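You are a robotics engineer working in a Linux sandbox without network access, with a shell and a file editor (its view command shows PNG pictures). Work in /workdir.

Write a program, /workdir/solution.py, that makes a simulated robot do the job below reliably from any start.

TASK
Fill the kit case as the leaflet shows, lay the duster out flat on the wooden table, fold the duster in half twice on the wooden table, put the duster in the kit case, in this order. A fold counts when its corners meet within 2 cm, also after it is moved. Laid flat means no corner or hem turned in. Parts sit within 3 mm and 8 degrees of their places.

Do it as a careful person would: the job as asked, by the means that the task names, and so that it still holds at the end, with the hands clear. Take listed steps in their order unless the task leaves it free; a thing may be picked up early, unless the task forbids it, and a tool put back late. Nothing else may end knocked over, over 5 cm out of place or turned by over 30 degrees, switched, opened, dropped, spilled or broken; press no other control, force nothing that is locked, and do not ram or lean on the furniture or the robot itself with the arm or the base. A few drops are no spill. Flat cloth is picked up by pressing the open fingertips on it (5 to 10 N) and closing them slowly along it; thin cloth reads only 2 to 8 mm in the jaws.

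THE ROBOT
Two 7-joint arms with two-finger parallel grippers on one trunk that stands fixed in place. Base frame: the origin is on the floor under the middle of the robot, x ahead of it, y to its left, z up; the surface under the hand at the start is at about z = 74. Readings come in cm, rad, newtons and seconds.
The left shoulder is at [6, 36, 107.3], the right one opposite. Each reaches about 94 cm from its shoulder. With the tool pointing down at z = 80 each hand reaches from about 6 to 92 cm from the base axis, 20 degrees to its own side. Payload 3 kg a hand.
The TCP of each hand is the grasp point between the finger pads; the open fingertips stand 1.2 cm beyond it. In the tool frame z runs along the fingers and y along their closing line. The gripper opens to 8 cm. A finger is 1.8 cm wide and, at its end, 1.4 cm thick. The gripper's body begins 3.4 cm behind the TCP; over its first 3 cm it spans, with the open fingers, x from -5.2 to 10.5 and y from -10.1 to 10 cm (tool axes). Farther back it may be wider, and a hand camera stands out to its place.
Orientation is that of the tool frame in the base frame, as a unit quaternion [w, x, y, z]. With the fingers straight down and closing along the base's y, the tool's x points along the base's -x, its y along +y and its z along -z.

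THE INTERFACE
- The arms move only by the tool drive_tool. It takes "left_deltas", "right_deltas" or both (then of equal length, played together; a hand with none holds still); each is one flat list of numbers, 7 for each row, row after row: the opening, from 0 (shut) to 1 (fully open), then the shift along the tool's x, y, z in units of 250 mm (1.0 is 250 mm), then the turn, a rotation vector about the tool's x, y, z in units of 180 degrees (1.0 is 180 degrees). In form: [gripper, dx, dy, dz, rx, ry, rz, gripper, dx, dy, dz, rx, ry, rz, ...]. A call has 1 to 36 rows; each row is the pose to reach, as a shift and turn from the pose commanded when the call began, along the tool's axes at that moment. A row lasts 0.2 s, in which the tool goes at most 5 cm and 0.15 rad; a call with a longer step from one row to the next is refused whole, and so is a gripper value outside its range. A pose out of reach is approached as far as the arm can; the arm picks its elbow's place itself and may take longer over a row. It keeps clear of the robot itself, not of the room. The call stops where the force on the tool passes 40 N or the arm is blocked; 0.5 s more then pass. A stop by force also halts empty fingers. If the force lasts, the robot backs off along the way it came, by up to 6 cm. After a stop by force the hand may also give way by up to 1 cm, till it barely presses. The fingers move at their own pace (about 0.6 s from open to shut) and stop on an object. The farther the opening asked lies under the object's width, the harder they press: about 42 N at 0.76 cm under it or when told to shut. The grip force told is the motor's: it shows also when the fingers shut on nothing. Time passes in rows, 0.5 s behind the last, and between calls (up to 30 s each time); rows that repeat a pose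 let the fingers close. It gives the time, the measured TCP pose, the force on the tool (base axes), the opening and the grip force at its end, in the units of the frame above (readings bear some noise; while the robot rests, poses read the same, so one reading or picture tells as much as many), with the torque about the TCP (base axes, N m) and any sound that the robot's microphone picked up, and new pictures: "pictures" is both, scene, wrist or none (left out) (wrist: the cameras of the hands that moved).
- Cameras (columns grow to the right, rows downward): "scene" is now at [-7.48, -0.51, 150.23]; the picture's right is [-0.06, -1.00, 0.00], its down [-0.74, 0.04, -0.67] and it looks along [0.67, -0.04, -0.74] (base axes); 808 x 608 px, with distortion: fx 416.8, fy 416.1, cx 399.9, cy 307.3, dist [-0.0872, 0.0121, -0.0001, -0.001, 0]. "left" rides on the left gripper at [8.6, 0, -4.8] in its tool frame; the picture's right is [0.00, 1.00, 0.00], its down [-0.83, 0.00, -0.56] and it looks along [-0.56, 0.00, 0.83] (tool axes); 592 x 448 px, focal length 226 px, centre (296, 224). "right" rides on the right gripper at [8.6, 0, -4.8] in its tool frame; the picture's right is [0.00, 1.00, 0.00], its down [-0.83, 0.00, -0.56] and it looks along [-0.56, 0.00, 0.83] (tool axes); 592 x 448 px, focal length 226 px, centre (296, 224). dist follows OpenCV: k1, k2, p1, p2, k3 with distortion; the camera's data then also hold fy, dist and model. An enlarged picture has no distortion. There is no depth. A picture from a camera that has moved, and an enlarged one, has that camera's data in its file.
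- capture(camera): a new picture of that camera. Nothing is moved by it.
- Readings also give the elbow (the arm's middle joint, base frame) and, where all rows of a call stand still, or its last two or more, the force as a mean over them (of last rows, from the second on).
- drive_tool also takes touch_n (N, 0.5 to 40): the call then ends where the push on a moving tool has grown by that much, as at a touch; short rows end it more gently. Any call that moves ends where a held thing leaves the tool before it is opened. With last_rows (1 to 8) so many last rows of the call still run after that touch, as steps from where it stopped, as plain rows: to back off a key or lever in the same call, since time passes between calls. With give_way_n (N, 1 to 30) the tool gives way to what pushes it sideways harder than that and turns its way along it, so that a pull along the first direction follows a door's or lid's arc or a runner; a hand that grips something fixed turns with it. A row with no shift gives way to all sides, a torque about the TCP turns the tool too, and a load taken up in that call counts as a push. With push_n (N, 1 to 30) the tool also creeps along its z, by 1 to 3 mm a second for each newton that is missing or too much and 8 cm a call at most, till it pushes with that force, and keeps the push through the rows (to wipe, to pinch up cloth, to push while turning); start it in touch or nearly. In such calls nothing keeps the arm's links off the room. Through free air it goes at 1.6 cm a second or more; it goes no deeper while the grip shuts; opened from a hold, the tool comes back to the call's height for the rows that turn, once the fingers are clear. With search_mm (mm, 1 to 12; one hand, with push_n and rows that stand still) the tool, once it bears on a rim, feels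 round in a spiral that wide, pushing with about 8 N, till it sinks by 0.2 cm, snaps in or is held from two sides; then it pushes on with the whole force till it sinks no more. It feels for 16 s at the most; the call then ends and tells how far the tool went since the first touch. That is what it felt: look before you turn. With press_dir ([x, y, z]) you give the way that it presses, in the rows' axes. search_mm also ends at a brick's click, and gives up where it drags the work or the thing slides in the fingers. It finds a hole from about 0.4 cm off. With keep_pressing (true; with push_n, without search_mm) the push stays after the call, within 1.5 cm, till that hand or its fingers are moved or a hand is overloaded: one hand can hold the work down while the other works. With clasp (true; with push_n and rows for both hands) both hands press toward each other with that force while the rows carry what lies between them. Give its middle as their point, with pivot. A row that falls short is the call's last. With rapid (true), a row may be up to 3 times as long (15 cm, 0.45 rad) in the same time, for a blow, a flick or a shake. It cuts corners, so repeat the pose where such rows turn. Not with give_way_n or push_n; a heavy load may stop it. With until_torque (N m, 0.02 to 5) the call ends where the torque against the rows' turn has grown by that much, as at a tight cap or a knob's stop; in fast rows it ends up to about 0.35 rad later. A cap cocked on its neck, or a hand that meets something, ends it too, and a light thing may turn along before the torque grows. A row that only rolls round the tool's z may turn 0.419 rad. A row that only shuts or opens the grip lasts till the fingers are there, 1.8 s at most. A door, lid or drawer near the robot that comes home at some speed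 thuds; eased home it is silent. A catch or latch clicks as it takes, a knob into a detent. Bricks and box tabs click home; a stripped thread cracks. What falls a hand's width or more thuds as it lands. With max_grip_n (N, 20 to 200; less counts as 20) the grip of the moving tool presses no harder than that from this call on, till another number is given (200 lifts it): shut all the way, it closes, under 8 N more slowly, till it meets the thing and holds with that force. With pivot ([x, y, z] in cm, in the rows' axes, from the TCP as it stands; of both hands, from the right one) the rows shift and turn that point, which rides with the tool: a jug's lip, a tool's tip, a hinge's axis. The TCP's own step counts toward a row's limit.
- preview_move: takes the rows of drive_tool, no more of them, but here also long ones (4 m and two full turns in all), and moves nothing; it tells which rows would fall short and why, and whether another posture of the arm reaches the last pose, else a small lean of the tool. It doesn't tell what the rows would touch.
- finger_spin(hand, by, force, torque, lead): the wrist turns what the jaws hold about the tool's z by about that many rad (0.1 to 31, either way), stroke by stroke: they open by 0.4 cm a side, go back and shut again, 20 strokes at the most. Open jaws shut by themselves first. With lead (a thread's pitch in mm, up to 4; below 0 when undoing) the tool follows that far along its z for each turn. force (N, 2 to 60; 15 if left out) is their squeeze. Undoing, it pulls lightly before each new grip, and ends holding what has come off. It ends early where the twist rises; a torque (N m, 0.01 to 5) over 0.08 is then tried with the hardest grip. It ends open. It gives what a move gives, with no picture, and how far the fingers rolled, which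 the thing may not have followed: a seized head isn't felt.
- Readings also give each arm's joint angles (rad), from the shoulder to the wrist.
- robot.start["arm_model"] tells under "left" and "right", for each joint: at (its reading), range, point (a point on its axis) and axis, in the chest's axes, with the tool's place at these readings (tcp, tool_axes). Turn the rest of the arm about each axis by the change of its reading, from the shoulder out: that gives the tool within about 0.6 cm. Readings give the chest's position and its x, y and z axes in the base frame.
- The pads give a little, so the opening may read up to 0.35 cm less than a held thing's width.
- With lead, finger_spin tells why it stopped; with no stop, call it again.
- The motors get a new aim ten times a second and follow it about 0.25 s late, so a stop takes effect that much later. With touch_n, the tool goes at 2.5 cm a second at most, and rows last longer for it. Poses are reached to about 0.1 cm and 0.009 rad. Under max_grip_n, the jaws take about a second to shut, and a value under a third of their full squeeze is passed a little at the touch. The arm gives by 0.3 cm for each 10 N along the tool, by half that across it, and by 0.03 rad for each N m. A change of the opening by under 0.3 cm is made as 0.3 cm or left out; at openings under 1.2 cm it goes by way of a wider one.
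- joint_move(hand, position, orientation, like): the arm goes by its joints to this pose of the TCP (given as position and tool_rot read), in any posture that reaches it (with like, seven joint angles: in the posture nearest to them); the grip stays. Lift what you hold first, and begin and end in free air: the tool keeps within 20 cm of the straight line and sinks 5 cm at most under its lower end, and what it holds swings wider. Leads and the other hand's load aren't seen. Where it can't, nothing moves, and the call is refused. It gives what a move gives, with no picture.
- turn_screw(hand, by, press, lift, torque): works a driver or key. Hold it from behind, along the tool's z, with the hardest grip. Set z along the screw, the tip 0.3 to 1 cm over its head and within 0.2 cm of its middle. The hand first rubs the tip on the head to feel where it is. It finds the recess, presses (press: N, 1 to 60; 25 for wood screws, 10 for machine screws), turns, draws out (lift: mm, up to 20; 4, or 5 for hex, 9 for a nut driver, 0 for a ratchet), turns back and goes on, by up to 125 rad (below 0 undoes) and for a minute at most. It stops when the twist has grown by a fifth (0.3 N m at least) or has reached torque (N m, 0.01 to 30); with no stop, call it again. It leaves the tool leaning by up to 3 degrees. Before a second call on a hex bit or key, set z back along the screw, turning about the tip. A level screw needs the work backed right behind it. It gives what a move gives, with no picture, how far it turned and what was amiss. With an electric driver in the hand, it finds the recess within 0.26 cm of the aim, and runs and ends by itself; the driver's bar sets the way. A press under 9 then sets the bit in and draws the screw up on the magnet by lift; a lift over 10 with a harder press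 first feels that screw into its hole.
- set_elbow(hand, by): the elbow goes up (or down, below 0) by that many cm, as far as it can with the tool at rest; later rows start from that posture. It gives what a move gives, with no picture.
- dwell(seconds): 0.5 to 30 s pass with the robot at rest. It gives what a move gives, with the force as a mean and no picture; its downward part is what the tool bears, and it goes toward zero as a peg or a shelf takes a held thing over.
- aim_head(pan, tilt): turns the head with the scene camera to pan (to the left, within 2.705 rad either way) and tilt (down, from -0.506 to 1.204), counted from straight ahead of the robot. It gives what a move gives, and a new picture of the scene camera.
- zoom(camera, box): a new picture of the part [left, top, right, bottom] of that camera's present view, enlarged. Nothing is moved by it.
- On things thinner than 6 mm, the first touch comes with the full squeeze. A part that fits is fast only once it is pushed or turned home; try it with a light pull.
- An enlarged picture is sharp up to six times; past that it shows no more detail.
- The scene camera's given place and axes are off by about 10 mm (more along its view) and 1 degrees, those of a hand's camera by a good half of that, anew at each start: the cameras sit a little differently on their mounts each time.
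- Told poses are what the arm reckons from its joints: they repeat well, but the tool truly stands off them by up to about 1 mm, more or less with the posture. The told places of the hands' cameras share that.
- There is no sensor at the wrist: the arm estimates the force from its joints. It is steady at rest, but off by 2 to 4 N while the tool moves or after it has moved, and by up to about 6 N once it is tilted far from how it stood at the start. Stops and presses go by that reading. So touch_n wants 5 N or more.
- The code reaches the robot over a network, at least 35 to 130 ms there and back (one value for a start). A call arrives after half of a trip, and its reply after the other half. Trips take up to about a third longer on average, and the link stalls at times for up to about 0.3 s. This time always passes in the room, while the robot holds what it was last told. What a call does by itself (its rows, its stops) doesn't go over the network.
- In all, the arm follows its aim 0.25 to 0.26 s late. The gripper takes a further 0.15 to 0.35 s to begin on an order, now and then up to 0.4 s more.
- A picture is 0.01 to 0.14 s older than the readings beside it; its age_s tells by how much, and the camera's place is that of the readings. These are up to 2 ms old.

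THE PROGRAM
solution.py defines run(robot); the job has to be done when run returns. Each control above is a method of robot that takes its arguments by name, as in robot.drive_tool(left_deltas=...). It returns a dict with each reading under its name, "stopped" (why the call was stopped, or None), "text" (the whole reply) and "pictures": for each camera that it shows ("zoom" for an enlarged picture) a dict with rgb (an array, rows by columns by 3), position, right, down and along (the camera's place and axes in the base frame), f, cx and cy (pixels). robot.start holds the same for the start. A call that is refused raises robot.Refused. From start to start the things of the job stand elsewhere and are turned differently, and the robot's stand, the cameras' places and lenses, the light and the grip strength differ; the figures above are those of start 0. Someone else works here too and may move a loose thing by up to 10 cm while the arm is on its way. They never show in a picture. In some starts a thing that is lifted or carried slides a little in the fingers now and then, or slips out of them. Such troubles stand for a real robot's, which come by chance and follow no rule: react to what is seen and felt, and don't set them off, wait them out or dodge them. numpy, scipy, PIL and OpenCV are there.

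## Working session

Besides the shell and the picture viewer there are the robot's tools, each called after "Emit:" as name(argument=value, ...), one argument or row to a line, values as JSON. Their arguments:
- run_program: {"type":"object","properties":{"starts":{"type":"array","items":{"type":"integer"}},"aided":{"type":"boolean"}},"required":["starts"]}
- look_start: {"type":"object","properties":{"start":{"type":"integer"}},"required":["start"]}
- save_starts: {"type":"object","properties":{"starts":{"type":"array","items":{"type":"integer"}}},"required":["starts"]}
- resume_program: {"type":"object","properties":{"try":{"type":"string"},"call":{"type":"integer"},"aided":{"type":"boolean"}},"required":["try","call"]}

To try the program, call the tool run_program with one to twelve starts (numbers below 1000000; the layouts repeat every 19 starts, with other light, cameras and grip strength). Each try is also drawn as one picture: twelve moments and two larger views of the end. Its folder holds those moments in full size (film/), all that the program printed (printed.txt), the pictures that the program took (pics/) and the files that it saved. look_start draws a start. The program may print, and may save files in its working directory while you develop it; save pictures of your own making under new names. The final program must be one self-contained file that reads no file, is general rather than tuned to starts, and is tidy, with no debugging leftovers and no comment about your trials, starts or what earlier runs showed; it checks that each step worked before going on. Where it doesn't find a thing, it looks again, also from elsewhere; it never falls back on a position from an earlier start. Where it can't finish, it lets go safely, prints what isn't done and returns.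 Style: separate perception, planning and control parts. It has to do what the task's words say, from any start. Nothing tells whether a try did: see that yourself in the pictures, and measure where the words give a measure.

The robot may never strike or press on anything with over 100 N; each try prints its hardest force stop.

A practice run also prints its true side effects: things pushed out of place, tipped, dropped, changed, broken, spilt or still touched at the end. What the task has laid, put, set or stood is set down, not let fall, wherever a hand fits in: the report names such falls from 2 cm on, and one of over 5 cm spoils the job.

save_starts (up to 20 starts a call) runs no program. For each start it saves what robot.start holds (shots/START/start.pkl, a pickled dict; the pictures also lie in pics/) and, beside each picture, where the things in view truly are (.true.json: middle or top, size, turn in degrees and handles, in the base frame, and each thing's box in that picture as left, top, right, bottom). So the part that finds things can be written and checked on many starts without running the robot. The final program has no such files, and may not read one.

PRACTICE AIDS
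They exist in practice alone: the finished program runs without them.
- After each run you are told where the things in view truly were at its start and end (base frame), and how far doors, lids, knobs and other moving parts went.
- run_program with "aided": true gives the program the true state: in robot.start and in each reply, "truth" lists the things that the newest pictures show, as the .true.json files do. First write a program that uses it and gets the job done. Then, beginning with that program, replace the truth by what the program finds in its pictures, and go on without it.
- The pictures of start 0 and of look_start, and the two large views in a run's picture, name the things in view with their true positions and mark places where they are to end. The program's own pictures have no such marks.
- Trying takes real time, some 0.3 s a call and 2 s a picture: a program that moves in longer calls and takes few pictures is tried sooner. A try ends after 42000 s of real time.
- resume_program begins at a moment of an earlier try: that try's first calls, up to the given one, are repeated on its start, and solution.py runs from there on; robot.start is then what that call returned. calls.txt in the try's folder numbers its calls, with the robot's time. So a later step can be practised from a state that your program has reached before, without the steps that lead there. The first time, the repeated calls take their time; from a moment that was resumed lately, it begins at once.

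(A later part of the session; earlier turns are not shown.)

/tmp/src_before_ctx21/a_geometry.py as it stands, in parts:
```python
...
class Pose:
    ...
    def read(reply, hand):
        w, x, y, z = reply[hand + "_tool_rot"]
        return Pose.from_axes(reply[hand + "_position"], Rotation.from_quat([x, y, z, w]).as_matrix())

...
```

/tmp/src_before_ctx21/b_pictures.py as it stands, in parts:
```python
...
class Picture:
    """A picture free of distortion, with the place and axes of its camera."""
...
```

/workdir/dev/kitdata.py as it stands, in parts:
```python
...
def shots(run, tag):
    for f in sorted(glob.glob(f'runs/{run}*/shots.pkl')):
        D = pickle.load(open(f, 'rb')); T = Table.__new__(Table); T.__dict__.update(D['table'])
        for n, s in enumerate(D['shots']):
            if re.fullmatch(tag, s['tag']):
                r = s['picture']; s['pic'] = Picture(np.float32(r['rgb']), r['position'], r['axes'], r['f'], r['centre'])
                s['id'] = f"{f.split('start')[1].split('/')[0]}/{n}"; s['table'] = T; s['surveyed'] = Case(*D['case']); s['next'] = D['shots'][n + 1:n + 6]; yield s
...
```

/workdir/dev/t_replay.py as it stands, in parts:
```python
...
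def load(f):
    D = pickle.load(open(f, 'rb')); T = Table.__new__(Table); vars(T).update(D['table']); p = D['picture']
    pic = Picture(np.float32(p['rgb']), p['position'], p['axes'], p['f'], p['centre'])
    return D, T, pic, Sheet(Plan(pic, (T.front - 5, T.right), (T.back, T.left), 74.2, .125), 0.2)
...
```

```bash
cd /workdir; cat src/g_room.py; cat dev/k3.py dev/kit.py dev/full.py; cat dev/build.sh
```

```text
# =====================================================================================
# Planning
# =====================================================================================
# A step is a dict that gives a pose for one hand or for both.

SHOULDER = {hand: np.array([6.0, 36.0 * SIDE[hand], 107.3]) for hand in HANDS}
WRIST_MIDDLE = {"left": -50.0, "right": 45.0}    # the middle of each wrist's range of yaw
FULL_OPENING = 8.0
SILL_DEPTH, SILL_HEIGHTS = 2.8, (99.4, 103.6)


def cheapest(choices):
    """The things of (cost, thing) pairs, the cheapest first."""
    return [thing for _, thing in sorted(choices, key=lambda choice: choice[0])]


def box_points(low, high, spacing=1.2):
    """Points all over the faces of a box."""
    ticks = [np.linspace(a, b, int(np.ceil((b - a) / spacing)) + 1) for a, b in zip(low, high)]
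    points = np.stack(np.meshgrid(*ticks), -1).reshape(-1, 3)
    return points[np.any((points == low) | (points == high), axis=1)]


HAND_BODY = np.vstack([
    box_points((-2.3, -10.2, -5.0), (2.3, 10.2, -3.4)),
    box_points((-3.2, -10.2, -10.2), (3.2, 10.2, -5.0)),
    box_points((-2.6, -10.2, -15.0), (2.6, 10.2, -10.2), 2.4),
    box_points((-5.2, -2.0, -8.6), (-2.0, 2.0, -4.4)),
    box_points((3.0, -1.7, -7.6), (11.0, 1.7, -3.4)),
    [[5 * np.cos(a), 5 * np.sin(a), z] for a in np.arange(0, 6.2, 0.4) for z in range(-26, -10, 3)]])
FINGER = np.vstack([box_points((-0.9, 0.0, -1.0), (0.9, 1.4, FINGERTIP), 0.5),
                    box_points((-1.05, 0.6, -3.4), (1.05, 2.5, -1.0), 0.6)])


def finger_points(opening):
    finger = FINGER + [0, opening / 2, 0]
    return np.vstack([finger, finger * [1, -1, 1]])


def resting(pose, opening, z):
    """The pose, raised or lowered so that the fingers reach down to z."""
    return pose.shifted(UP * (z - pose.place(finger_points(opening))[:, 2].min()))


def wrist_turn(hand, pose):
    """The pose's yaw, counted from the middle of the wrist's range."""
    return wrap(pose.yaw - bearing(pose.position - SHOULDER[hand]) - WRIST_MIDDLE[hand])


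def unwound(hand, pose):
    """The same pose, its yaw told as the wrist reaches it."""
    middle = bearing(pose.position - SHOULDER[hand]) + WRIST_MIDDLE[hand]
    return Pose(pose.position, middle + wrist_turn(hand, pose), *pose.angles[1:])


def arm_stretch(hand, pose):
    """The distance from the shoulder to the wrist: 20 with the arm folded, 72 with it straight."""
    x, y, z = (pose.place([0, 0, -20.7]) - SHOULDER[hand]) @ pose.axes
    return float(np.hypot(np.hypot(x, y) - 8.8, z))


def arm_joints(hand, pose):
    """The places of the elbow when it is up, of the wrist, and of the top of the hand."""
    shoulder, top = SHOULDER[hand], pose.place([0, 0, -20.7])
    inward = (shoulder - top) @ pose.axes
    wrist = top + pose.axes[:, :2] @ unit(inward[:2]) * 8.8
    way, length = unit(wrist - shoulder), min(dist(wrist, shoulder), 71.9)
    along = (32.7 ** 2 - 39.3 ** 2 + length ** 2) / (2 * length)
    elbow = shoulder + way * along + unit(UP - way * way[2]) * np.sqrt(max(32.7 ** 2 - along ** 2, 0))
    return elbow, wrist, top


def wrist_bend(hand, pose):
    """The angle between the forearm and the fingers. Under 14 the wrist locks, and the arm moves roughly."""
    elbow, wrist, top = arm_joints(hand, pose)
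    outward, fingers = at(unit((top - SHOULDER[hand])[:2]), 0), pose.axes[:, 2]
    steeper = np.subtract(*(bearing([-way[2], way @ outward]) for way in (wrist - elbow, fingers))) - 12.1
    return float(np.hypot(max(steeper, 0), np.degrees(np.arcsin(fingers @ np.cross(UP, outward)))))


def strain(hand, pose):
    """How awkward a pose is for the arm: 0 when it is easy, a few when it is barely possible."""
    return ((wrist_turn(hand, pose) / 140) ** 4 + max(arm_stretch(hand, pose) - 66, 0) / 3
            + max(19 - wrist_bend(hand, pose), 0) / 6)


def reaches(hand, pose):
    return 23 < arm_stretch(hand, pose) < 70.5 and abs(wrist_turn(hand, pose)) < 152


def pulled_into_reach(hand, pose):
    """The pose, shifted toward the shoulder as far as the arm needs."""
    back = at(unit((SHOULDER[hand] - pose.position)[:2]), 0)
    while arm_stretch(hand, pose) > 69 and dist(pose.position[:2], SHOULDER[hand][:2]) > 40:
        pose = pose.shifted(back)
    return pose


def leaned_into_reach(hand, pose):
    """The pose, leaning toward the shoulder or away from it as little as the arm needs."""
    axis, rated = np.cross(UP, SHOULDER[hand] - pose.position), []
    for lean in sorted(range(-36, 37, 2), key=abs):
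        leaned = pose.turned(axis, lean)
        beyond = max(abs(arm_stretch(hand, leaned) - 46.75) - 22.25, 0)
        if not beyond and wrist_bend(hand, leaned) > 15 and lean < 12:
            return leaned
        rated.append((beyond, leaned))
    return cheapest(rated)[0]


def interpolated(start, steps, length, turn):
    """Steps from `start` on that are at most `length` cm and `turn` degrees apart."""
    fine = []
    for step in steps:
        legs = {hand: (unwound(hand, start[hand]), unwound(hand, step.get(hand, start[hand])))
                for hand in start}
        count = 1 + int(max(max(dist(a.position, b.position) / length,
                                (0.3 * np.abs(a.angles - b.angles).sum()
                                 + 0.7 * dist(a.angles, b.angles)) / turn) for a, b in legs.values()))
        fine += [{hand: a.toward(b, (k + 1) / count) for hand, (a, b) in legs.items()}
                 for k in range(count)]
        start = fine[-1]
    return fine


class Solid:
    """A convex obstacle, given by points on its faces and their outward normals."""

    def __init__(self, faces):
        self.normals = np.array([unit(normal) for _, normal in faces])
        self.offsets = np.array([point @ unit(normal) for point, normal in faces])

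    @staticmethod
    def box(middle, half, axes):
        return Solid([(middle + sign * axes[:, k] * half[k], sign * axes[:, k])
                      for k in range(3) for sign in (-1, 1)])

    def distance(self, points):
        return float((points @ self.normals.T - self.offsets).max(1).min())


class Post:
    """An upright cylinder as an obstacle."""

    def __init__(self, place, radius, top):
        self.place, self.radius, self.top = np.array(place[:2], float), radius, top

    def distance(self, points):
        out = np.linalg.norm(points[:, :2] - self.place, axis=1) - self.radius
        return float(np.maximum(out, points[:, 2] - self.top).min())


def fixtures(table):
    """The leaflet, and the wall with its window sill that runs along the table's right edge."""
    right, left = (at(end, TABLE_Z) for end in table.leaflet)
    along = unit(left - right)
    back = np.cross(along, UP)
    face = -back * np.cos(np.radians(LEAFLET_LEAN)) + UP * np.sin(np.radians(LEAFLET_LEAN))
    leaflet = Solid([(right, face), (right, -along), (left, along),
                     (right + back * LEAFLET_DEPTH, back), (right + UP * LEAFLET_HEIGHT, UP)])
    wall = Solid([(np.array([0, table.right, 0]), [0, 1, 0])])
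    sill = Solid([(np.array([0, table.right + SILL_DEPTH, 0]), [0, 1, 0]),
                  (UP * SILL_HEIGHTS[0], -UP), (UP * SILL_HEIGHTS[1], UP)])
    return [leaflet, wall, sill]


def case_solids(case):
    """The case's three free walls and its rack."""
    (x, y), rim = CASE_HALF - 0.2, RIM_Z - TABLE_Z
    boxes = [((-x, 0), (0.3, y, rim)), ((0, y), (x, 0.3, rim)), ((0, -y), (x, 0.3, rim)),
             ((RACK_LOW + RACK_HIGH) / 2, (*(RACK_HIGH - RACK_LOW) / 2 + 0.4, RACK_Z - TABLE_Z))]
    return [Solid.box(case.place(middle, TABLE_Z), half, about(UP, case.yaw)) for middle, half in boxes]


def clearance(obstacles, pose, opening):
    """How near a hand comes to the obstacles, or its body to the table."""
    body = pose.place(HAND_BODY)
    points = np.vstack([body, pose.place(finger_points(opening))])
    return min([body[:, 2].min() - TABLE_Z] + [obstacle.distance(points) for obstacle in obstacles])


def arm_line(hand, pose):
    """Points along the forearm and the wrist."""
    elbow, wrist, top = arm_joints(hand, pose)
    return np.vstack([np.linspace(elbow, wrist, 12), np.linspace(wrist, top, 3),
                      pose.place([[0, 0, z] for z in (-25, -15)])])


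def arms_gap(step, spare=0.0):
    """The room left between the two hands, and between the arms with so much to spare."""
    lines = [arm_line(hand, step[hand]) for hand in HANDS]
    left, right = (step[hand].place(HAND_BODY[::3]) for hand in HANDS)
    return float(min(spatial.distance.cdist(*lines).min() - 13 - spare,
                     spatial.distance.cdist(left, right).min() - 0.5,
                     spatial.distance.cdist(left, lines[1]).min() - 7 - spare,
                     spatial.distance.cdist(right, lines[0]).min() - 7 - spare))


def is_free(obstacles, step, opening=0.0):
    """Whether the hands reach a step, clear of the room and of each other."""
    return (all(reaches(hand, pose) and clearance(obstacles, pose, opening) > 0.5
                for hand, pose in step.items()) and (len(step) < 2 or arms_gap(step) > 1.0))
def run(robot):
    robot = Spy(robot)
    try:
        place = LoggedPlace(robot); place.survey(); log('SURVEY', robot.time); W = LoggedKit(place); arms = place.arms
        rng = variant_rng(robot); kind = KINDS[rng.choice([0, 1, 2, 3, 3, 4, 4])]
        place.make_room_for('right'); W.planner(); W.find_parts(False); P = W.planner(); part = W.loose[kind]
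        plan = W.aim(P.transfer(part) or P.make_way_for(part))
        if plan and W.take(plan):
            kind = plan.part.kind; others = [p.foot[:2] for k, p in W.loose.items() if k is not kind]
            spots = [np.array([place.case.middle[0] + x, place.table.right + y]) for x in np.arange(-8, 20, 2.) for y in (6, 7.5, 9)]
            spot = max(spots, key=lambda q: min(dist(q, o) for o in others) + rng.uniform(0, 2))
            way = at([-1 if spot[0] > place.case.middle[0] + 4 else 1, -.2], 0)
            for pitch in (-10, -20):
                if place.hop(Pose(at(spot - way[:2] * 5, 90), -90, pitch)): break
            p = arms.pose('right')
            arms.send([{'right': p.shifted(way * k * 1.0).turned([0, 1, 0], 4 * k * way[0])} for k in range(1, 7)], [{'right': 0}] * 4 + [{'right': 8}] * 2); W.grip = None
            log('DROPPED', kind.name, spot); W.fit(kind); print('done', robot.time)
        for p in place.case_views(): place.remeasure_case(p, []); break
    except Unfinished as e: print('unfinished', e)
    except Exception: log(traceback.format_exc()); print('crashed')
    keep_shots(place)
NAMES = dict(bottle='contact fluid bottle', tube='swab tube', tin='polish tin', brush='dust brush', cartridge='cleaning cartridge')
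SHOTS = []
def told(kind):
    t = TRUTH.get(NAMES[kind.name]); return t and (t['centre'], t['yaw'], t['tilt'])
def off(part):
    t = TRUTH.get(NAMES[part.kind.name]); return t and ((part.middle - t['centre']).round(2).tolist(), t['tilt'], 0 if part.kind.round else round(wrap(bearing(part.axes[:, 0]) - t['yaw'], 180), 1))
def shot(tag, kind, picture, arms, **more):
    SHOTS.append(dict(tag=tag, kind=kind and kind.name, picture=raw(picture), pose=(arms.pose('right').position, arms.pose('right').axes), width=arms.width('right'), truth=copy.deepcopy(TRUTH), call=arms.robot.n, **more))
class LoggedPlace(Workplace):
    def case_views(s):
        for p in super().case_views(): shot('over', None, p, s.arms); yield p
    def remeasure_case(s, picture, empty):
        ok = super().remeasure_case(picture, empty); t = TRUTH.get('kit case'); log('CASE', ok, s.case.middle, round(s.case.yaw, 1), t and (t['centre'], t['yaw'] + 90)); return ok
    def hop(s, goal, opening=None):
        ok = super().hop(goal, opening)
        if not ok: log('HOPFAIL', goal.position, goal.angles, s.arms.stopped)
        return ok
class LoggedKit(KitWork):
    def find_parts(s, thorough):
        n = len(SHOTS); super().find_parts(thorough); log('PARTS', len(SHOTS) - n, 'views', 't', s.arms.readings['time'], 'call', s.arms.robot.n, {k.name: (p.foot[:2].round(1).tolist(), round(p.tilt), off(p)) for k, p in s.loose.items()})
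    def look_closely(s, expected):
        pic = s.eyes.enlarge("right", s.eyes.look("right"), expected.corners(), 1.5); part, match = find_near(pic, expected)
        shot('close', expected.kind, pic, s.arms, expect=(expected.foot, expected.axes)); log('CLOSE', expected.kind.name, round(match, 2), 'moved', (part.foot - expected.foot).round(2), 'err', off(part)); return part, match
    def aim(s, plan):
        log('PLAN', plan and (plan.part.kind.name, plan.grasp.position.round(1).tolist(), plan.grasp.angles.round().tolist(), plan.part.bring(plan.grasp, plan.goal).angles.round().tolist(), plan.in_socket)); return super().aim(plan)
    def snap(s, tag):
        if not s.grip: return
        h = s.held(); shot(tag, h.kind, s.eyes.look('right'), s.arms, expect=(h.foot, h.axes)); log(tag.upper(), h.kind.name, s.arms.width('right'), off(h))
    def take(s, plan):
        ok = super().take(plan); log('TAKE', ok, plan.part.kind.name, s.arms.width('right'), round(plan.width, 2)); TRUTH and s.snap('lifted'); return ok
    def hover(s, goal):
        ok = super().hover(goal); TRUTH and s.snap('held'); return ok
    def lower(s, goal, floor):
        super().lower(goal, floor); log('DOWN', goal.kind.name, (s.held().foot - goal.foot).round(2), s.arms.force('right'))
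    def push(s, force, **o):
        super().push(force, **o); log('PUSH', force, o, s.held().foot.round(2) if s.grip else s.arms.pose('right').position, s.arms.force('right'))
    def insert(s, goal):
        ok = super().insert(goal); log('INSERT', ok, goal.kind.name, s.place.case.socket(goal.kind.name)[:2], told(goal.kind)); return ok
    def nudge(s, press, shift):
        log('NUDGE', press.position, press.angles, shift); return super().nudge(press, shift)
    def set_aside(s):
        log('ASIDE'); return super().set_aside()
def keep_shots(place):
    keep('shots', dict(shots=SHOTS, table=vars(place.table), case=(*place.case.middle, place.case.yaw), mount=place.eyes.mount))
LIMIT = 1100
class Trial(Logged):
    def look(s, z=TABLE_Z + 0.2):
        if s.arms.readings['time'] > LIMIT and not s.tag.startswith(('fold', 'stow')): raise Unfinished('time')
        sheet = super().look(z)
        if s.tag.startswith(('fold', 'stow')) and sheet.area < 600:
            hand = 'left' if s.seen_at > s.planner.case_side else 'right'; q = sheet.quadrilateral()
            keep(f'corner{COUNT[0]:02d}', dict(pictures=[raw(s.eyes.enlarge(hand, s.pictures[0], at(q[k], z)[None], 5.0)) for k in ((2, 3) if sheet.area > 400 else (2,))], q=q, z=z, truth=TRUTH.get('duster'), order=s.order, tag=s.tag))
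        return sheet
    def is_stowed(s):
        s.tag = 'stowed'; ok = super().is_stowed(); log('STOWED', ok, s.arms.readings['time']); return ok and not AGAIN
AGAIN = False
real_run = run
KitWork, DusterWork, Workplace = LoggedKit, Trial, LoggedPlace
def run(robot):
    robot = Spy(robot)
    try: real_run(robot); log('END', robot.time)
    except Exception: log(traceback.format_exc()); print('crashed')
    if SHOTS and any(l.startswith(('TAKE False', 'INSERT False', 'ASIDE', 'PLAN None')) for l in open('log.txt')): keep('shots', dict(shots=SHOTS))
#!/bin/bash
# build.sh tail.py... : the program's parts plus the harness and an experiment
cd /workdir; cat src/*.py dev/spy.py "$@" > solution.py; python3 -m py_compile solution.py && wc -l solution.py
```

```bash
cd /workdir; cat src/a_geometry.py src/b_pictures.py; cat dev/t_marks.py dev/kseq.py
```

```text
"""Fill the cleaning kit, lay the duster flat, fold it twice and put it in the case.

Lengths are in cm, angles in degrees, and places in the robot's base frame.
The file has four parts: geometry, perception, planning and control.
"""
import contextlib
import copy
import itertools

import cv2
import numpy as np
from scipy import ndimage, optimize, spatial
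from scipy.spatial.transform import Rotation

# =====================================================================================
# Geometry
# =====================================================================================

TABLE_Z = 74.0
FINGERTIP = 1.2                      # the fingertips' reach beyond the TCP
HANDS = ("left", "right")
SIDE = {"left": 1.0, "right": -1.0}
UP = np.array([0.0, 0.0, 1.0])


def unit(v):
    v = np.asarray(v, float)
    return v / max(np.linalg.norm(v), 1e-9)


def dist(a, b):
    return float(np.linalg.norm(np.asarray(a, float) - np.asarray(b, float)))


def at(point, z):
    """The point with the same x and y at height z."""
    return np.array([point[0], point[1], z], float)


def bearing(v):
    return float(np.degrees(np.arctan2(v[1], v[0])))


def heading(angle):
    return np.array([np.cos(np.radians(angle)), np.sin(np.radians(angle))])


def perp(v):
    return np.array([-v[1], v[0]], float)


def wrap(angle, period=360.0):
    return (angle + period / 2) % period - period / 2


def about(axis, angle):
    return Rotation.from_rotvec(unit(axis) * np.radians(angle)).as_matrix()


def turn_between(a, b):
    return Rotation.from_matrix(a.T @ b).as_rotvec()


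def continued(before, turn):
    """The rotation vector `turn`, told the long way round if that goes on from `before`."""
    return min(turn, turn - 2 * np.pi * unit(turn), key=lambda other: dist(other, before))


class Pose:
    """The place and attitude of a tool.

    With no pitch and roll the fingers point down and the hand's camera looks toward the
    bearing `yaw`; the fingers close across that bearing. A positive pitch leans the hand
    away from its camera's side, and roll leans it along its closing line.
    """
    DOWN = np.diag([-1.0, 1.0, -1.0])

    def __init__(self, position, yaw=0.0, pitch=0.0, roll=0.0):
        self.position = np.array(position, float)
        self.angles = np.array([yaw, pitch, roll], float)
        self.yaw = float(yaw)
        self.axes = Rotation.from_euler("ZYX", self.angles, degrees=True).as_matrix() @ self.DOWN

    @staticmethod
    def from_axes(position, axes):
        return Pose(position, *Rotation.from_matrix(axes @ Pose.DOWN).as_euler("ZYX", degrees=True))

    @staticmethod
    def read(reply, hand):
        w, x, y, z = reply[hand + "_tool_rot"]
        return Pose.from_axes(reply[hand + "_position"], Rotation.from_quat([x, y, z, w]).as_matrix())

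    def moved_to(self, position):
        return Pose(position, *self.angles)

    def shifted(self, shift):
        return self.moved_to(self.position + shift)

    def raised_to(self, z):
        return self.moved_to(at(self.position, z))

    def turned(self, axis, angle):
        return Pose.from_axes(self.position, about(axis, angle) @ self.axes)

    def toward(self, other, share):
        return Pose(self.position + (other.position - self.position) * share,
                    *(self.angles + (other.angles - self.angles) * share))

    def place(self, local):
        return self.position + np.asarray(local, float) @ self.axes.T


# =====================================================================================
# Perception
# =====================================================================================

class Picture:
    """A picture free of distortion, with the place and axes of its camera."""

    def __init__(self, rgb, position, axes, f, centre):
        self.rgb, self.position, self.axes, self.f, self.centre = rgb, position, axes, f, centre

    @staticmethod
    def read(data):
        axes = Rotation.from_matrix([data["right"], data["down"], data["along"]]).as_matrix()
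        return Picture(np.ascontiguousarray(data["rgb"], np.float32),
                       np.array(data["position"], float), axes, data["f"],
                       np.array([data["cx"], data["cy"]]))

    def remounted(self, mount):
        """The same picture from a camera shifted (cm) and turned (rad) along its own axes."""
        return Picture(self.rgb, self.position + mount[:3] @ self.axes,
                       Rotation.from_rotvec(mount[3:6]).as_matrix() @ self.axes,
                       self.f, self.centre)

    def tinted(self, gains):
        return Picture(self.rgb * np.float32(gains), self.position, self.axes, self.f, self.centre)

    def above_fingers(self):
        """The part of a hand's whole picture that its fingers leave free."""
        return Picture(self.rgb[:int(0.645 * len(self.rgb))], self.position, self.axes, self.f, self.centre)

    def painted(self, things, colour):
        """The picture with convex things, given by points, painted over."""
        rgb = self.rgb.copy()
        for points in things:
            cv2.fillConvexPoly(rgb, cv2.convexHull(np.int32(self.project(points))), colour.tolist())
        return Picture(rgb, self.position, self.axes, self.f, self.centre)

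    @property
    def size(self):
        return np.array(self.rgb.shape[1::-1])

    def project(self, points):
        seen = (np.asarray(points, float) - self.position) @ self.axes.T
        return self.f * seen[..., :2] / np.maximum(seen[..., 2:], 1e-2) + self.centre

    def rays(self, pixels):
        flat = (np.asarray(pixels, float) - self.centre) / self.f
        return np.concatenate([flat, np.ones_like(flat[..., :1])], -1) @ self.axes

    def on_level(self, pixels, z):
        rays = self.rays(pixels)
        return self.position + rays * (z - self.position[2]) / np.minimum(rays[..., 2:], -1e-6)

    def shows(self, pixels, margin=1.0):
        return np.all((pixels > margin) & (pixels < self.size - margin), axis=-1)

    def sample(self, pixels, image=None):
        where = np.float32(pixels - 0.5)
        return cv2.remap(self.rgb if image is None else image, where[..., 0], where[..., 1],
                         cv2.INTER_LINEAR)

    def box_round(self, points, margin=6):
        pixels = self.project(points)
        low = np.clip(pixels.min(0) - margin, 0, self.size - 16)
        high = np.clip(pixels.max(0) + margin, low + 16, self.size)
        return [int(v) for v in (*low, *high)]


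class Plan:
    """A level plane as seen from straight above: rows run along x, columns along y."""

    def __init__(self, picture, low, high, z, cell):
        self.low, self.cell = np.array(low, float), cell
        x, y = np.meshgrid(np.arange(low[0], high[0], cell), np.arange(low[1], high[1], cell),
                           indexing="ij")
        self.places = np.stack([x, y], -1)
        pixels = picture.project(np.stack([x, y, np.full_like(x, z)], -1))
        self.seen = picture.shows(pixels)
        self.rgb = picture.sample(pixels)


def trace_edges(picture, image, points, normals, reach, signed=True):
    """Finds a model's edges in `image`, within `reach` cm along their normals.

    With `signed`, only steps that rise along the normal count. Returns for each point the
    pixel of the edge, the direction across it, the pixels per cm and the step's strength.
    """
    start = picture.project(points)
    along = (picture.project(points + normals * 0.01) - start) / 0.01
    scale = np.linalg.norm(along, axis=1)
    offsets = np.linspace(-reach, reach, 41)
    pixels = start[:, None] + along[:, None] * offsets[None, :, None]
    profile = picture.sample(pixels, image).reshape(len(points), len(offsets), -1)
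    blur = np.clip(0.7 / (np.median(scale) * (offsets[1] - offsets[0])), 0.7, 6)
    slope = ndimage.gaussian_filter1d(profile, blur, axis=1, order=1, mode="nearest") * blur
    slope = np.maximum(slope[..., 0], 0) if signed else np.linalg.norm(slope, axis=2)
    best = np.argmax(slope * (1 - 0.4 * (offsets / reach) ** 2), axis=1).clip(1, len(offsets) - 2)
    before, peak, after = (slope[np.arange(len(points)), best + k] for k in (-1, 0, 1))
    between = np.clip(0.5 * (after - before) / np.maximum(2 * peak - before - after, 1e-6), -1, 1)
    found = offsets[best] + between * (offsets[1] - offsets[0])
    strength = peak * picture.shows(pixels).all(1) * (np.abs(found) < 0.9 * reach)
    return start + along * found[:, None], along / scale[:, None], scale, strength


def brightness(rgb):
    return rgb.mean(-1)


def blueness(rgb):
    return (rgb[..., 2] - rgb[..., 0]) / (rgb[..., 2] + rgb[..., 0] + 20)


def largest_patch(mask, weight=None):
    labels, count = ndimage.label(mask)
    if count == 0:
        return mask
    sizes = ndimage.sum(mask if weight is None else weight, labels, np.arange(1, count + 1))
    return labels == 1 + np.argmax(sizes)
import glob, pickle
for f in sorted(glob.glob('/workdir/src/*.py')): exec(open(f).read())
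np.set_printoptions(precision=1, suppress=True, linewidth=200)
def pic(d): return Picture(np.float32(d['rgb']), d['position'], d['axes'], d['f'], d['centre'])
for run,name,kind in (('052_start4','dust brush',KINDS[3]),('052_start11','dust brush',KINDS[3]),('052_start12','cleaning cartridge',KINDS[4]),('077_start191','cleaning cartridge',KINDS[4])):
    D=pickle.load(open(f'runs/{run}/shots.pkl','rb')); n=0
    L=D if 'table' in D else pickle.load(open('runs/067_start1/look01.pkl','rb')) if glob.glob('runs/067_start1/look01.pkl') else pickle.load(open(glob.glob('runs/06*_start1/look01.pkl')[-1],'rb'))
    T=Table.__new__(Table); vars(T).update(L['table']); case=Case(*L['case'])
    for s in D['shots']:
        t=s['truth'].get(name)
        if t and t['tilt']>45 and s['tag']=='over' and n<7:
            n+=1; p=pic(s['picture']).above_fingers(); out=[]
            for lying in (True,False):
                part,m=find_part(p,kind,T,case,lying); out.append((round(m,2), part and (part.middle-t['centre']).round(1).tolist(), part and lying and round(bearing(part.axes[:,2]))))
            print(run,t['yaw'],out)
import glob,re,sys
for d in sorted(glob.glob(f'runs/{sys.argv[1]}_*'),key=lambda d:int(d.split('start')[1].split('_')[0])):
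    if sys.argv[3:] and d.split('start')[1] not in sys.argv[3:]: continue
    print('==',d); kind=None; n=0; last=''
    for l in open(d+'/log.txt'):
        l=l.strip()
        if l.startswith('DROPPED'): kind=l.split()[1]
        if not kind: continue
        if l.startswith('#') and 'STOP' not in l or l.startswith(('CASE True','LIFTED')): continue
        if l.startswith('#'):
            if 'touch' in l.split('STOP')[1]: continue
            l=l[:14]+l[l.find(' r ['):]
        if l.startswith('PARTS'):
            m=re.search(r"'%s': (\(.*?\)\)|\(.*?None\))"%kind,l); l=l[:l.find('{')]+(m[1] if m else 'MISSING')
        n+=1
        if n<=int(sys.argv[2]): print('  ',l[:150].replace('np.',''))
```

```bash
cd /workdir; cat > dev/t_side.py <<'E'
import glob, pickle, sys
for f in sorted(glob.glob('/workdir/src/*.py')): exec(open(f).read())
def pic(d): return Picture(np.float32(d['rgb']), d['position'], d['axes'], d['f'], d['centre'])
tiles=[]
for run,name in (('080_start5','cartridge'),('080_start15','cartridge'),('080_start18','cartridge'),('080_start0','cartridge'),('080_start7','brush'),('080_start16','brush')):
    D=pickle.load(open(f'runs/{run}/shots.pkl','rb')); S=[s for s in D['shots'] if s['tag']=='close' and s['kind']==name]
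    for s in (S[0],S[-1]):
        im=np.uint8(np.clip(s['picture']['rgb'],0,255)); h,w=im.shape[:2]; k=250/max(h,w); im=cv2.resize(im,None,fx=k,fy=k); t=np.zeros((250,250,3),np.uint8); t[:im.shape[0],:im.shape[1]]=im; cv2.putText(t,run[4:],(2,12),0,.45,(255,0,0)); tiles.append(t)
cv2.imwrite('v/a.png',np.vstack([np.hstack(tiles[i:i+4]) for i in (0,4,8)])[...,::-1])
E
python3 dev/t_side.py; python3 dev/kseq.py 080 14 2 5 | cut -c1-170; grep -n "STOP" runs/080_start2/log.txt | grep -v touch | head -3 | cut -c1-500
```

```text
== runs/080_start2
   DROPPED tin [ 52.01 -59.35]
   PARTS 2 views t 71.1 call 56 ([53.9, -61.7], 90, ([0.07, -0.06, -0.05], 90, 0))
   PLAN ('brush', [58.1, -61.4, 79.2], [240.0, -22.0, 0.0], [-30.0, -22.0, -0.0], False_)
   CLOSE brush 0.68 moved [ 0.   -0.07  0.  ] err ([-0.06, -0.14, 0.0], 0, 0)
   TAKE True brush 1.77 1.9
   HELD brush 1.77 ([0.09, -0.08, 0.02], 0, 0)
   #70 t=94.2 r12 r [ 42.97 -19.13  79.19] a=[-30 -22   0] F=[-1 -1  2] w=1.77 e=9 STOP in row 11 (right hand): the force on the tool changed by as much 
   DOWN brush [-0.06  0.07  0.02] [-1.2 -0.6  2.5]
   PARTS 2 views t 105.7 call 79 ([54.0, -61.7], 90, ([0.13, -0.09, -0.05], 90, 0))
   NUDGE [ 56.13 -64.3   79.15] [285. -22.   0.] [ 0.61  2.61 -0.  ]
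   #83 t=115.0 r5 r [ 56.05 -64.3   84.63] a=[-75 -22   0] F=[ 0 -1  0] w=0.0 e=-10 STOP in row 5 (right hand): the arm was blocked; the commanded pose i
   #84 t=115.9 r2 r [ 56.05 -64.25  84.51] a=[-75 -22   0] F=[-1  0  0] w=0.0 e=-10 STOP in row 2 (right hand): the arm was blocked; the commanded pose i
   PARTS 2 views t 125.4 call 92 ([54.0, -61.6], 90, ([0.11, -0.04, -0.05], 90, 0))
   NUDGE [ 56.11 -64.24  79.15] [285. -22.   0.] [ 0.62  2.61 -0.  ]
== runs/080_start5
   DROPPED cartridge [ 63.96 -72.25]
   PARTS 1 views t 64.9 call 55 ([64.7, -70.2], 0, ([-0.22, 0.2, 0.4], 90, -2.5))
   PLAN ('cartridge', [64.7, -70.2, 79.7], [126.0, 44.0, 0.0], [0.0, 44.0, 0.0], True_)
   CLOSE cartridge 0.39 moved [ 0.39 -0.44  0.  ] err ([0.17, -0.24, 0.4], 90, -0.0)
   PARTS 5 views t 102.3 call 75 ([64.7, -69.9], 0, ([-0.2, 0.51, 0.4], 90, 1.0))
   PLAN ('cartridge', [64.7, -69.9, 79.7], [399.0, 44.0, 0.0], [90.0, 44.0, 0.0], True_)
   CLOSE cartridge 0.76 moved [ 0.23 -0.74  0.  ] err ([0.03, -0.23, 0.4], 90, 1.6)
   CLOSE cartridge 0.44 moved [1.04 1.37 0.  ] err ([1.07, 1.14, 0.4], 90, 6.0)
   #85 t=118.3 r7 r [ 66.07 -69.31  81.4 ] a=[134  44   0] F=[ 0 -2  2] w=3.5 e=-8 STOP in row 6 (right hand): the force on the tool changed by as much a
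   TAKE False cartridge 3.5 1.7
   PARTS 1 views t 127.8 call 90 ([64.7, -70.2], 0, ([-0.23, 0.22, 0.4], 90, -1.8))
   PLAN ('cartridge', [64.7, -70.2, 79.7], [126.0, 44.0, 0.0], [0.0, 44.0, 0.0], True_)
   CLOSE cartridge 0.44 moved [1.05 0.82 0.  ] err ([0.81, 1.05, 0.4], 90, 8.9)
   #96 t=140.3 r7 r [ 65.78 -69.46  81.38] a=[137  44   0] F=[ 0 -2  2] w=3.5 e=-7 STOP in row 6 (right hand): the force on the tool changed by as much a
56:   #83 t=115.0 r5  r [ 56.05 -64.3   84.63] a=[-75 -22   0] F=[ 0 -1  0] w=0.0 e=-10 STOP in row 5 (right hand): the arm was blocked; the commanded pose is now the measured one
57:   #84 t=115.9 r2  r [ 56.05 -64.25  84.51] a=[-75 -22   0] F=[-1  0  0] w=0.0 e=-10 STOP in row 2 (right hand): the arm was blocked; the commanded pose is now the measured one
66:   #96 t=135.2 r5  r [ 56.17 -64.18  84.41] a=[-75 -22   0] F=[-1  1  1] w=0.0 e=-10 STOP in row 5 (right hand): the arm was blocked; the commanded pose is now the measured one
```

View /workdir/v/a.png

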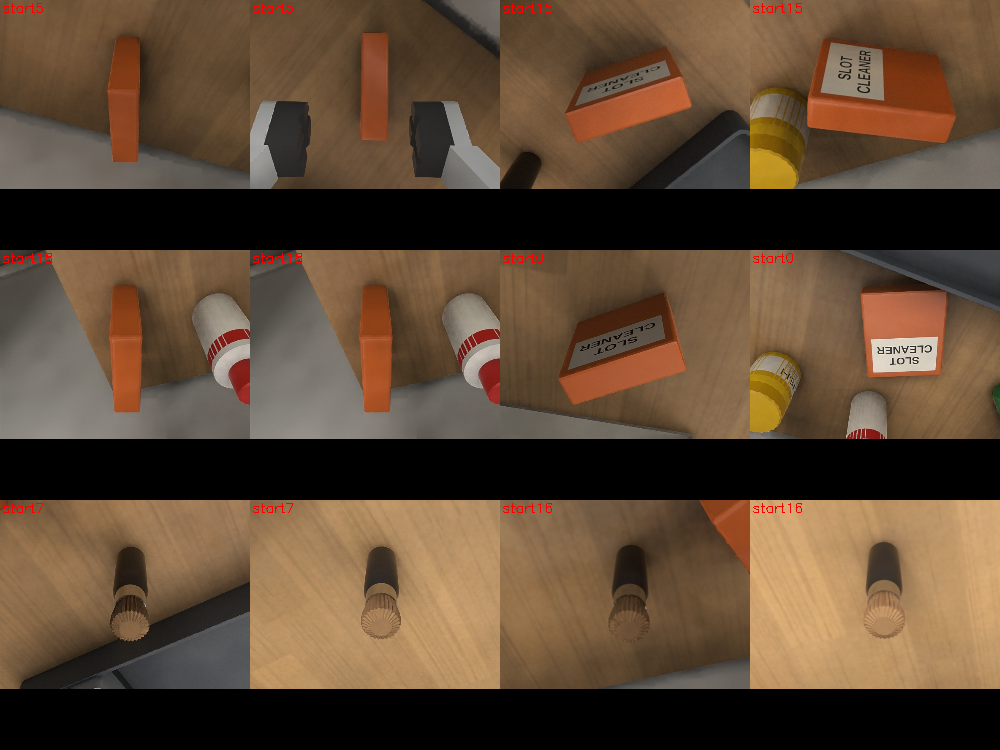

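```bash
cd /workdir; cp -r src /tmp/src_before_ctx22; grep -n "WOOD\b\|def hues" -A3 src/d_table.py | head -40; cat dev/sub.py; python3 dev/kseq.py 080 40 5 | tail -24 | cut -c1-170; python3 dev/kseq.py 080 40 0 | cut -c1-170
```

```text
4:WOOD = np.float32([160, 125, 85])    # the table's colour, to which pictures are balanced
5-
6-
7:def hues(rgb):
8-    """Colour without brightness."""
9-    return np.log((rgb[..., [0, 2]] + 4) / (rgb[..., [1]] + 4))
10-
--
17:    return WOOD / np.median(rgb[brown], axis=0) if brown.sum() > 200 else np.ones(3)
18-
19-
20-def is_wood(rgb):
21:    return np.all(np.abs(hues(rgb) - hues(WOOD)) < [0.11, 0.2], axis=-1) & (brightness(rgb) > 55)
22-
23-
24-class Table:
--
42:        wall = np.percentile(tint, 35, axis=0) > 0.65 * blueness(WOOD)
43-        self.right = places[0, np.flatnonzero(wall).max(initial=0), 1] + plans[0].cell / 2
44-        paper = sum(plan.seen * (brightness(plan.rgb) > 135) * (np.abs(hues(plan.rgb)[..., 1]) < 0.17)
45-                    for plan in plans) / np.maximum(sum(plan.seen * 1.0 for plan in plans), 1)
def sub(path, old, new):
    s = open(path).read()
    assert s.count(old) == 1, (s.count(old), path, old)
    open(path, 'w').write(s.replace(old, new))
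   PLAN ('cartridge', [64.7, -70.2, 79.7], [126.0, 44.0, 0.0], [0.0, 44.0, 0.0], True_)
   CLOSE cartridge 0.44 moved [1.05 0.82 0.  ] err ([0.81, 1.05, 0.4], 90, 8.9)
   #96 t=140.3 r7 r [ 65.78 -69.46  81.38] a=[137  44   0] F=[ 0 -2  2] w=3.5 e=-7 STOP in row 6 (right hand): the force on the tool changed by as much a
   TAKE False cartridge 3.5 1.7
   PARTS 1 views t 150.7 call 102 ([64.6, -70.2], 0, ([-0.26, 0.15, 0.4], 90, -3.5))
   PLAN ('cartridge', [64.6, -70.2, 79.7], [125.0, 44.0, 0.0], [0.0, 44.0, -0.0], True_)
   CLOSE cartridge 0.45 moved [1.43 1.05 0.  ] err ([1.17, 1.2, 0.4], 90, 6.2)
   #108 t=163.2 r r [ 66.09 -69.31  81.41] a=[134  44   0] F=[ 0 -2  1] w=3.5 e=-7 STOP in row 6 (right hand): the force on the tool changed by as much a
   TAKE False cartridge 3.5 1.7
   PARTS 1 views t 172.9 call 113 ([64.8, -70.4], 0, ([-0.21, 0.14, 0.4], 90, -1.7))
   PLAN ('cartridge', [64.8, -70.4, 79.7], [126.0, 44.0, 0.0], [0.0, 44.0, -0.0], True_)
   CLOSE cartridge 0.44 moved [1.42 1.08 0.  ] err ([1.22, 1.22, 0.4], 90, 1.5)
   #119 t=184.9 r r [ 66.18 -69.27  81.4 ] a=[129  44   0] F=[ 0 -1  2] w=3.51 e=-6 STOP in row 5 (right hand): the force on the tool changed by as much 
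   TAKE False cartridge 3.51 1.7
   PARTS 1 views t 194.1 call 124 ([64.9, -70.3], 0, ([-0.15, 0.22, 0.4], 90, 0.6))
   PLAN ('cartridge', [64.9, -70.3, 79.7], [129.0, 44.0, 0.0], [0.0, 44.0, 0.0], True_)
   CLOSE cartridge 0.47 moved [0.95 0.85 0.  ] err ([0.8, 1.07, 0.4], 90, 12.8)
   #130 t=206.9 r r [ 65.86 -69.44  81.38] a=[141  44   0] F=[0 0 0] w=3.48 e=-7 STOP in row 6 (right hand): the force on the tool changed by as much as 
   TAKE False cartridge 3.48 1.7
   HOPFAIL [ 55.96 -55.02 109.  ] [-90.   5.   0.] None
   HOPFAIL [ 46.97 -60.04 109.  ] [0. 5. 0.] None
   HOPFAIL [ 65.96 -54.99 109.  ] [-60.   5.   0.] None
   HOPFAIL [ 46.9  -33.04 109.  ] [0. 5. 0.] None
   HOPFAIL [ 37.94 -49.06 109.  ] [-90.   5.   0.] None
== runs/080_start0
   DROPPED cartridge [ 72.94 -57.25]
   PARTS 2 views t 74.6 call 57 ([62.7, -56.5], 90, ([0.02, 0.05, 0.05], 90, 2.1))
   PLAN ('brush', [64.4, -53.2, 78.7], [330.0, -30.0, 0.0], [0.0, -30.0, -0.0], False_)
   CLOSE brush 0.62 moved [ 0.13 -0.05  0.  ] err ([0.15, -0.17, 0.0], 0, 0)
   TAKE True brush 1.8 1.9
   HELD brush 1.78 ([0.09, 0.0, 0.09], 0, 0)
   #71 t=97.7 r12 r [47.87 -6.24 78.7 ] a=[  0 -30   0] F=[-1  1  1] w=1.78 e=-22 STOP in row 11 (right hand): the force on the tool changed by as much a
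   DOWN brush [-0.   -0.02  0.07] [-0.9  0.6  1.2]
   PARTS 2 views t 111.7 call 81 ([62.8, -56.6], 90, ([0.01, -0.08, 0.05], 90, -0.5))
   NUDGE [ 63.99 -59.69  77.15] [270. -22.   0.] [-8.06  8.49 -0.  ]
   #85 t=123.7 r1 r [ 64.05 -59.67  77.15] a=[-90 -22   0] F=[-1  1  6] w=0.0 e=3 STOP in row 11 (right hand): the force on the tool changed by as much a
   PARTS 2 views t 139.3 call 94 ([54.4, -48.6], 90, ([-0.21, -0.59, 0.05], 90, 0.6))
   NUDGE [ 55.51 -51.41  77.19] [30. 30.  0.] [-5.3   1.97 -0.  ]
   #98 t=147.4 r1 r [ 55.49 -51.44  77.2 ] a=[30 30  0] F=[ 1 -1  1] w=0.0 e=8 STOP in row 10 (right hand): the force on the tool changed by as much as w
   PARTS 2 views t 163.4 call 107 ([49.9, -47.3], 0, ([-0.93, 1.7, 2.5], 90, 8.3))
   PLAN ('cartridge', [49.9, -47.3, 79.7], [122.0, -8.0, 0.0], [90.0, -8.0, 0.0], True_)
   CLOSE cartridge 0.35 moved [ 0.12 -0.42  0.  ] err ([-0.81, 1.28, 2.5], 90, -0.2)
   PARTS 5 views t 197.9 call 127 ([49.6, -46.0], 90, ([0.12, -0.07, 0.05], 90, -0.6))
   PLAN ('cartridge', [50.9, -49.1, 75.4], [-85.0, 0.0, 0.0], [12.0, 0.0, 0.0], False)
   CLOSE cartridge 0.64 moved [-0.07 -0.05  0.  ] err ([0.07, -0.12, 0.05], 90, -0.3)
   TAKE False cartridge 8.0 7.56
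   PARTS 2 views t 220.2 call 144 ([48.5, -49.0], 0, ([-2.26, -0.02, 2.5], 90, 88.8))
   PLAN ('cartridge', [48.5, -49.0, 79.7], [292.0, 0.0, 0.0], [0.0, 0.0, 0.0], True_)
   CLOSE cartridge 0.41 moved [ 0.7  -0.08  0.  ] err ([-1.56, -0.1, 2.5], 90, -79.9)
   TAKE False cartridge 3.49 1.7
   PARTS 2 views t 240.9 call 160 ([48.8, -49.5], 0, ([-2.0, -0.54, 2.5], 90, 89.3))
   PLAN ('cartridge', [48.8, -49.5, 79.7], [292.0, 0.0, 0.0], [0.0, 0.0, 0.0], True_)
   CLOSE cartridge 0.43 moved [0.24 0.28 0.  ] err ([-1.76, -0.26, 2.5], 90, -85.2)
   TAKE False cartridge 3.49 1.7
   PARTS 2 views t 260.9 call 176 ([48.9, -49.5], 0, ([-1.9, -0.49, 2.5], 90, 85.3))
   PLAN ('cartridge', [48.9, -49.5, 79.7], [288.0, 0.0, 0.0], [0.0, 0.0, 0.0], True_)
   CLOSE cartridge 0.42 moved [0.29 0.27 0.  ] err ([-1.61, -0.22, 2.5], 90, -84.7)
   TAKE False cartridge 3.49 1.7
   PARTS 2 views t 281.3 call 192 ([49.8, -47.3], 0, ([-0.97, 1.7, 2.5], 90, 9.0))
   PLAN ('cartridge', [49.8, -47.3, 79.7], [122.0, -8.0, 0.0], [90.0, -8.0, 0.0], True_)
   CLOSE cartridge 0.35 moved [ 0.23 -0.36  0.  ] err ([-0.74, 1.34, 2.5], 90, -0.4)
   PARTS 5 views t 315.8 call 212 ([49.6, -46.1], 90, ([0.02, -0.13, 0.05], 90, -1.2))
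   PLAN ('cartridge', [50.8, -49.1, 75.4], [-86.0, 0.0, 0.0], [12.0, 0.0, 0.0], False)
   CLOSE cartridge 0.56 moved [-0.08  0.09  0.  ] err ([-0.02, -0.03, 0.05], 90, -0.6)
   TAKE False cartridge 7.96 7.56
```

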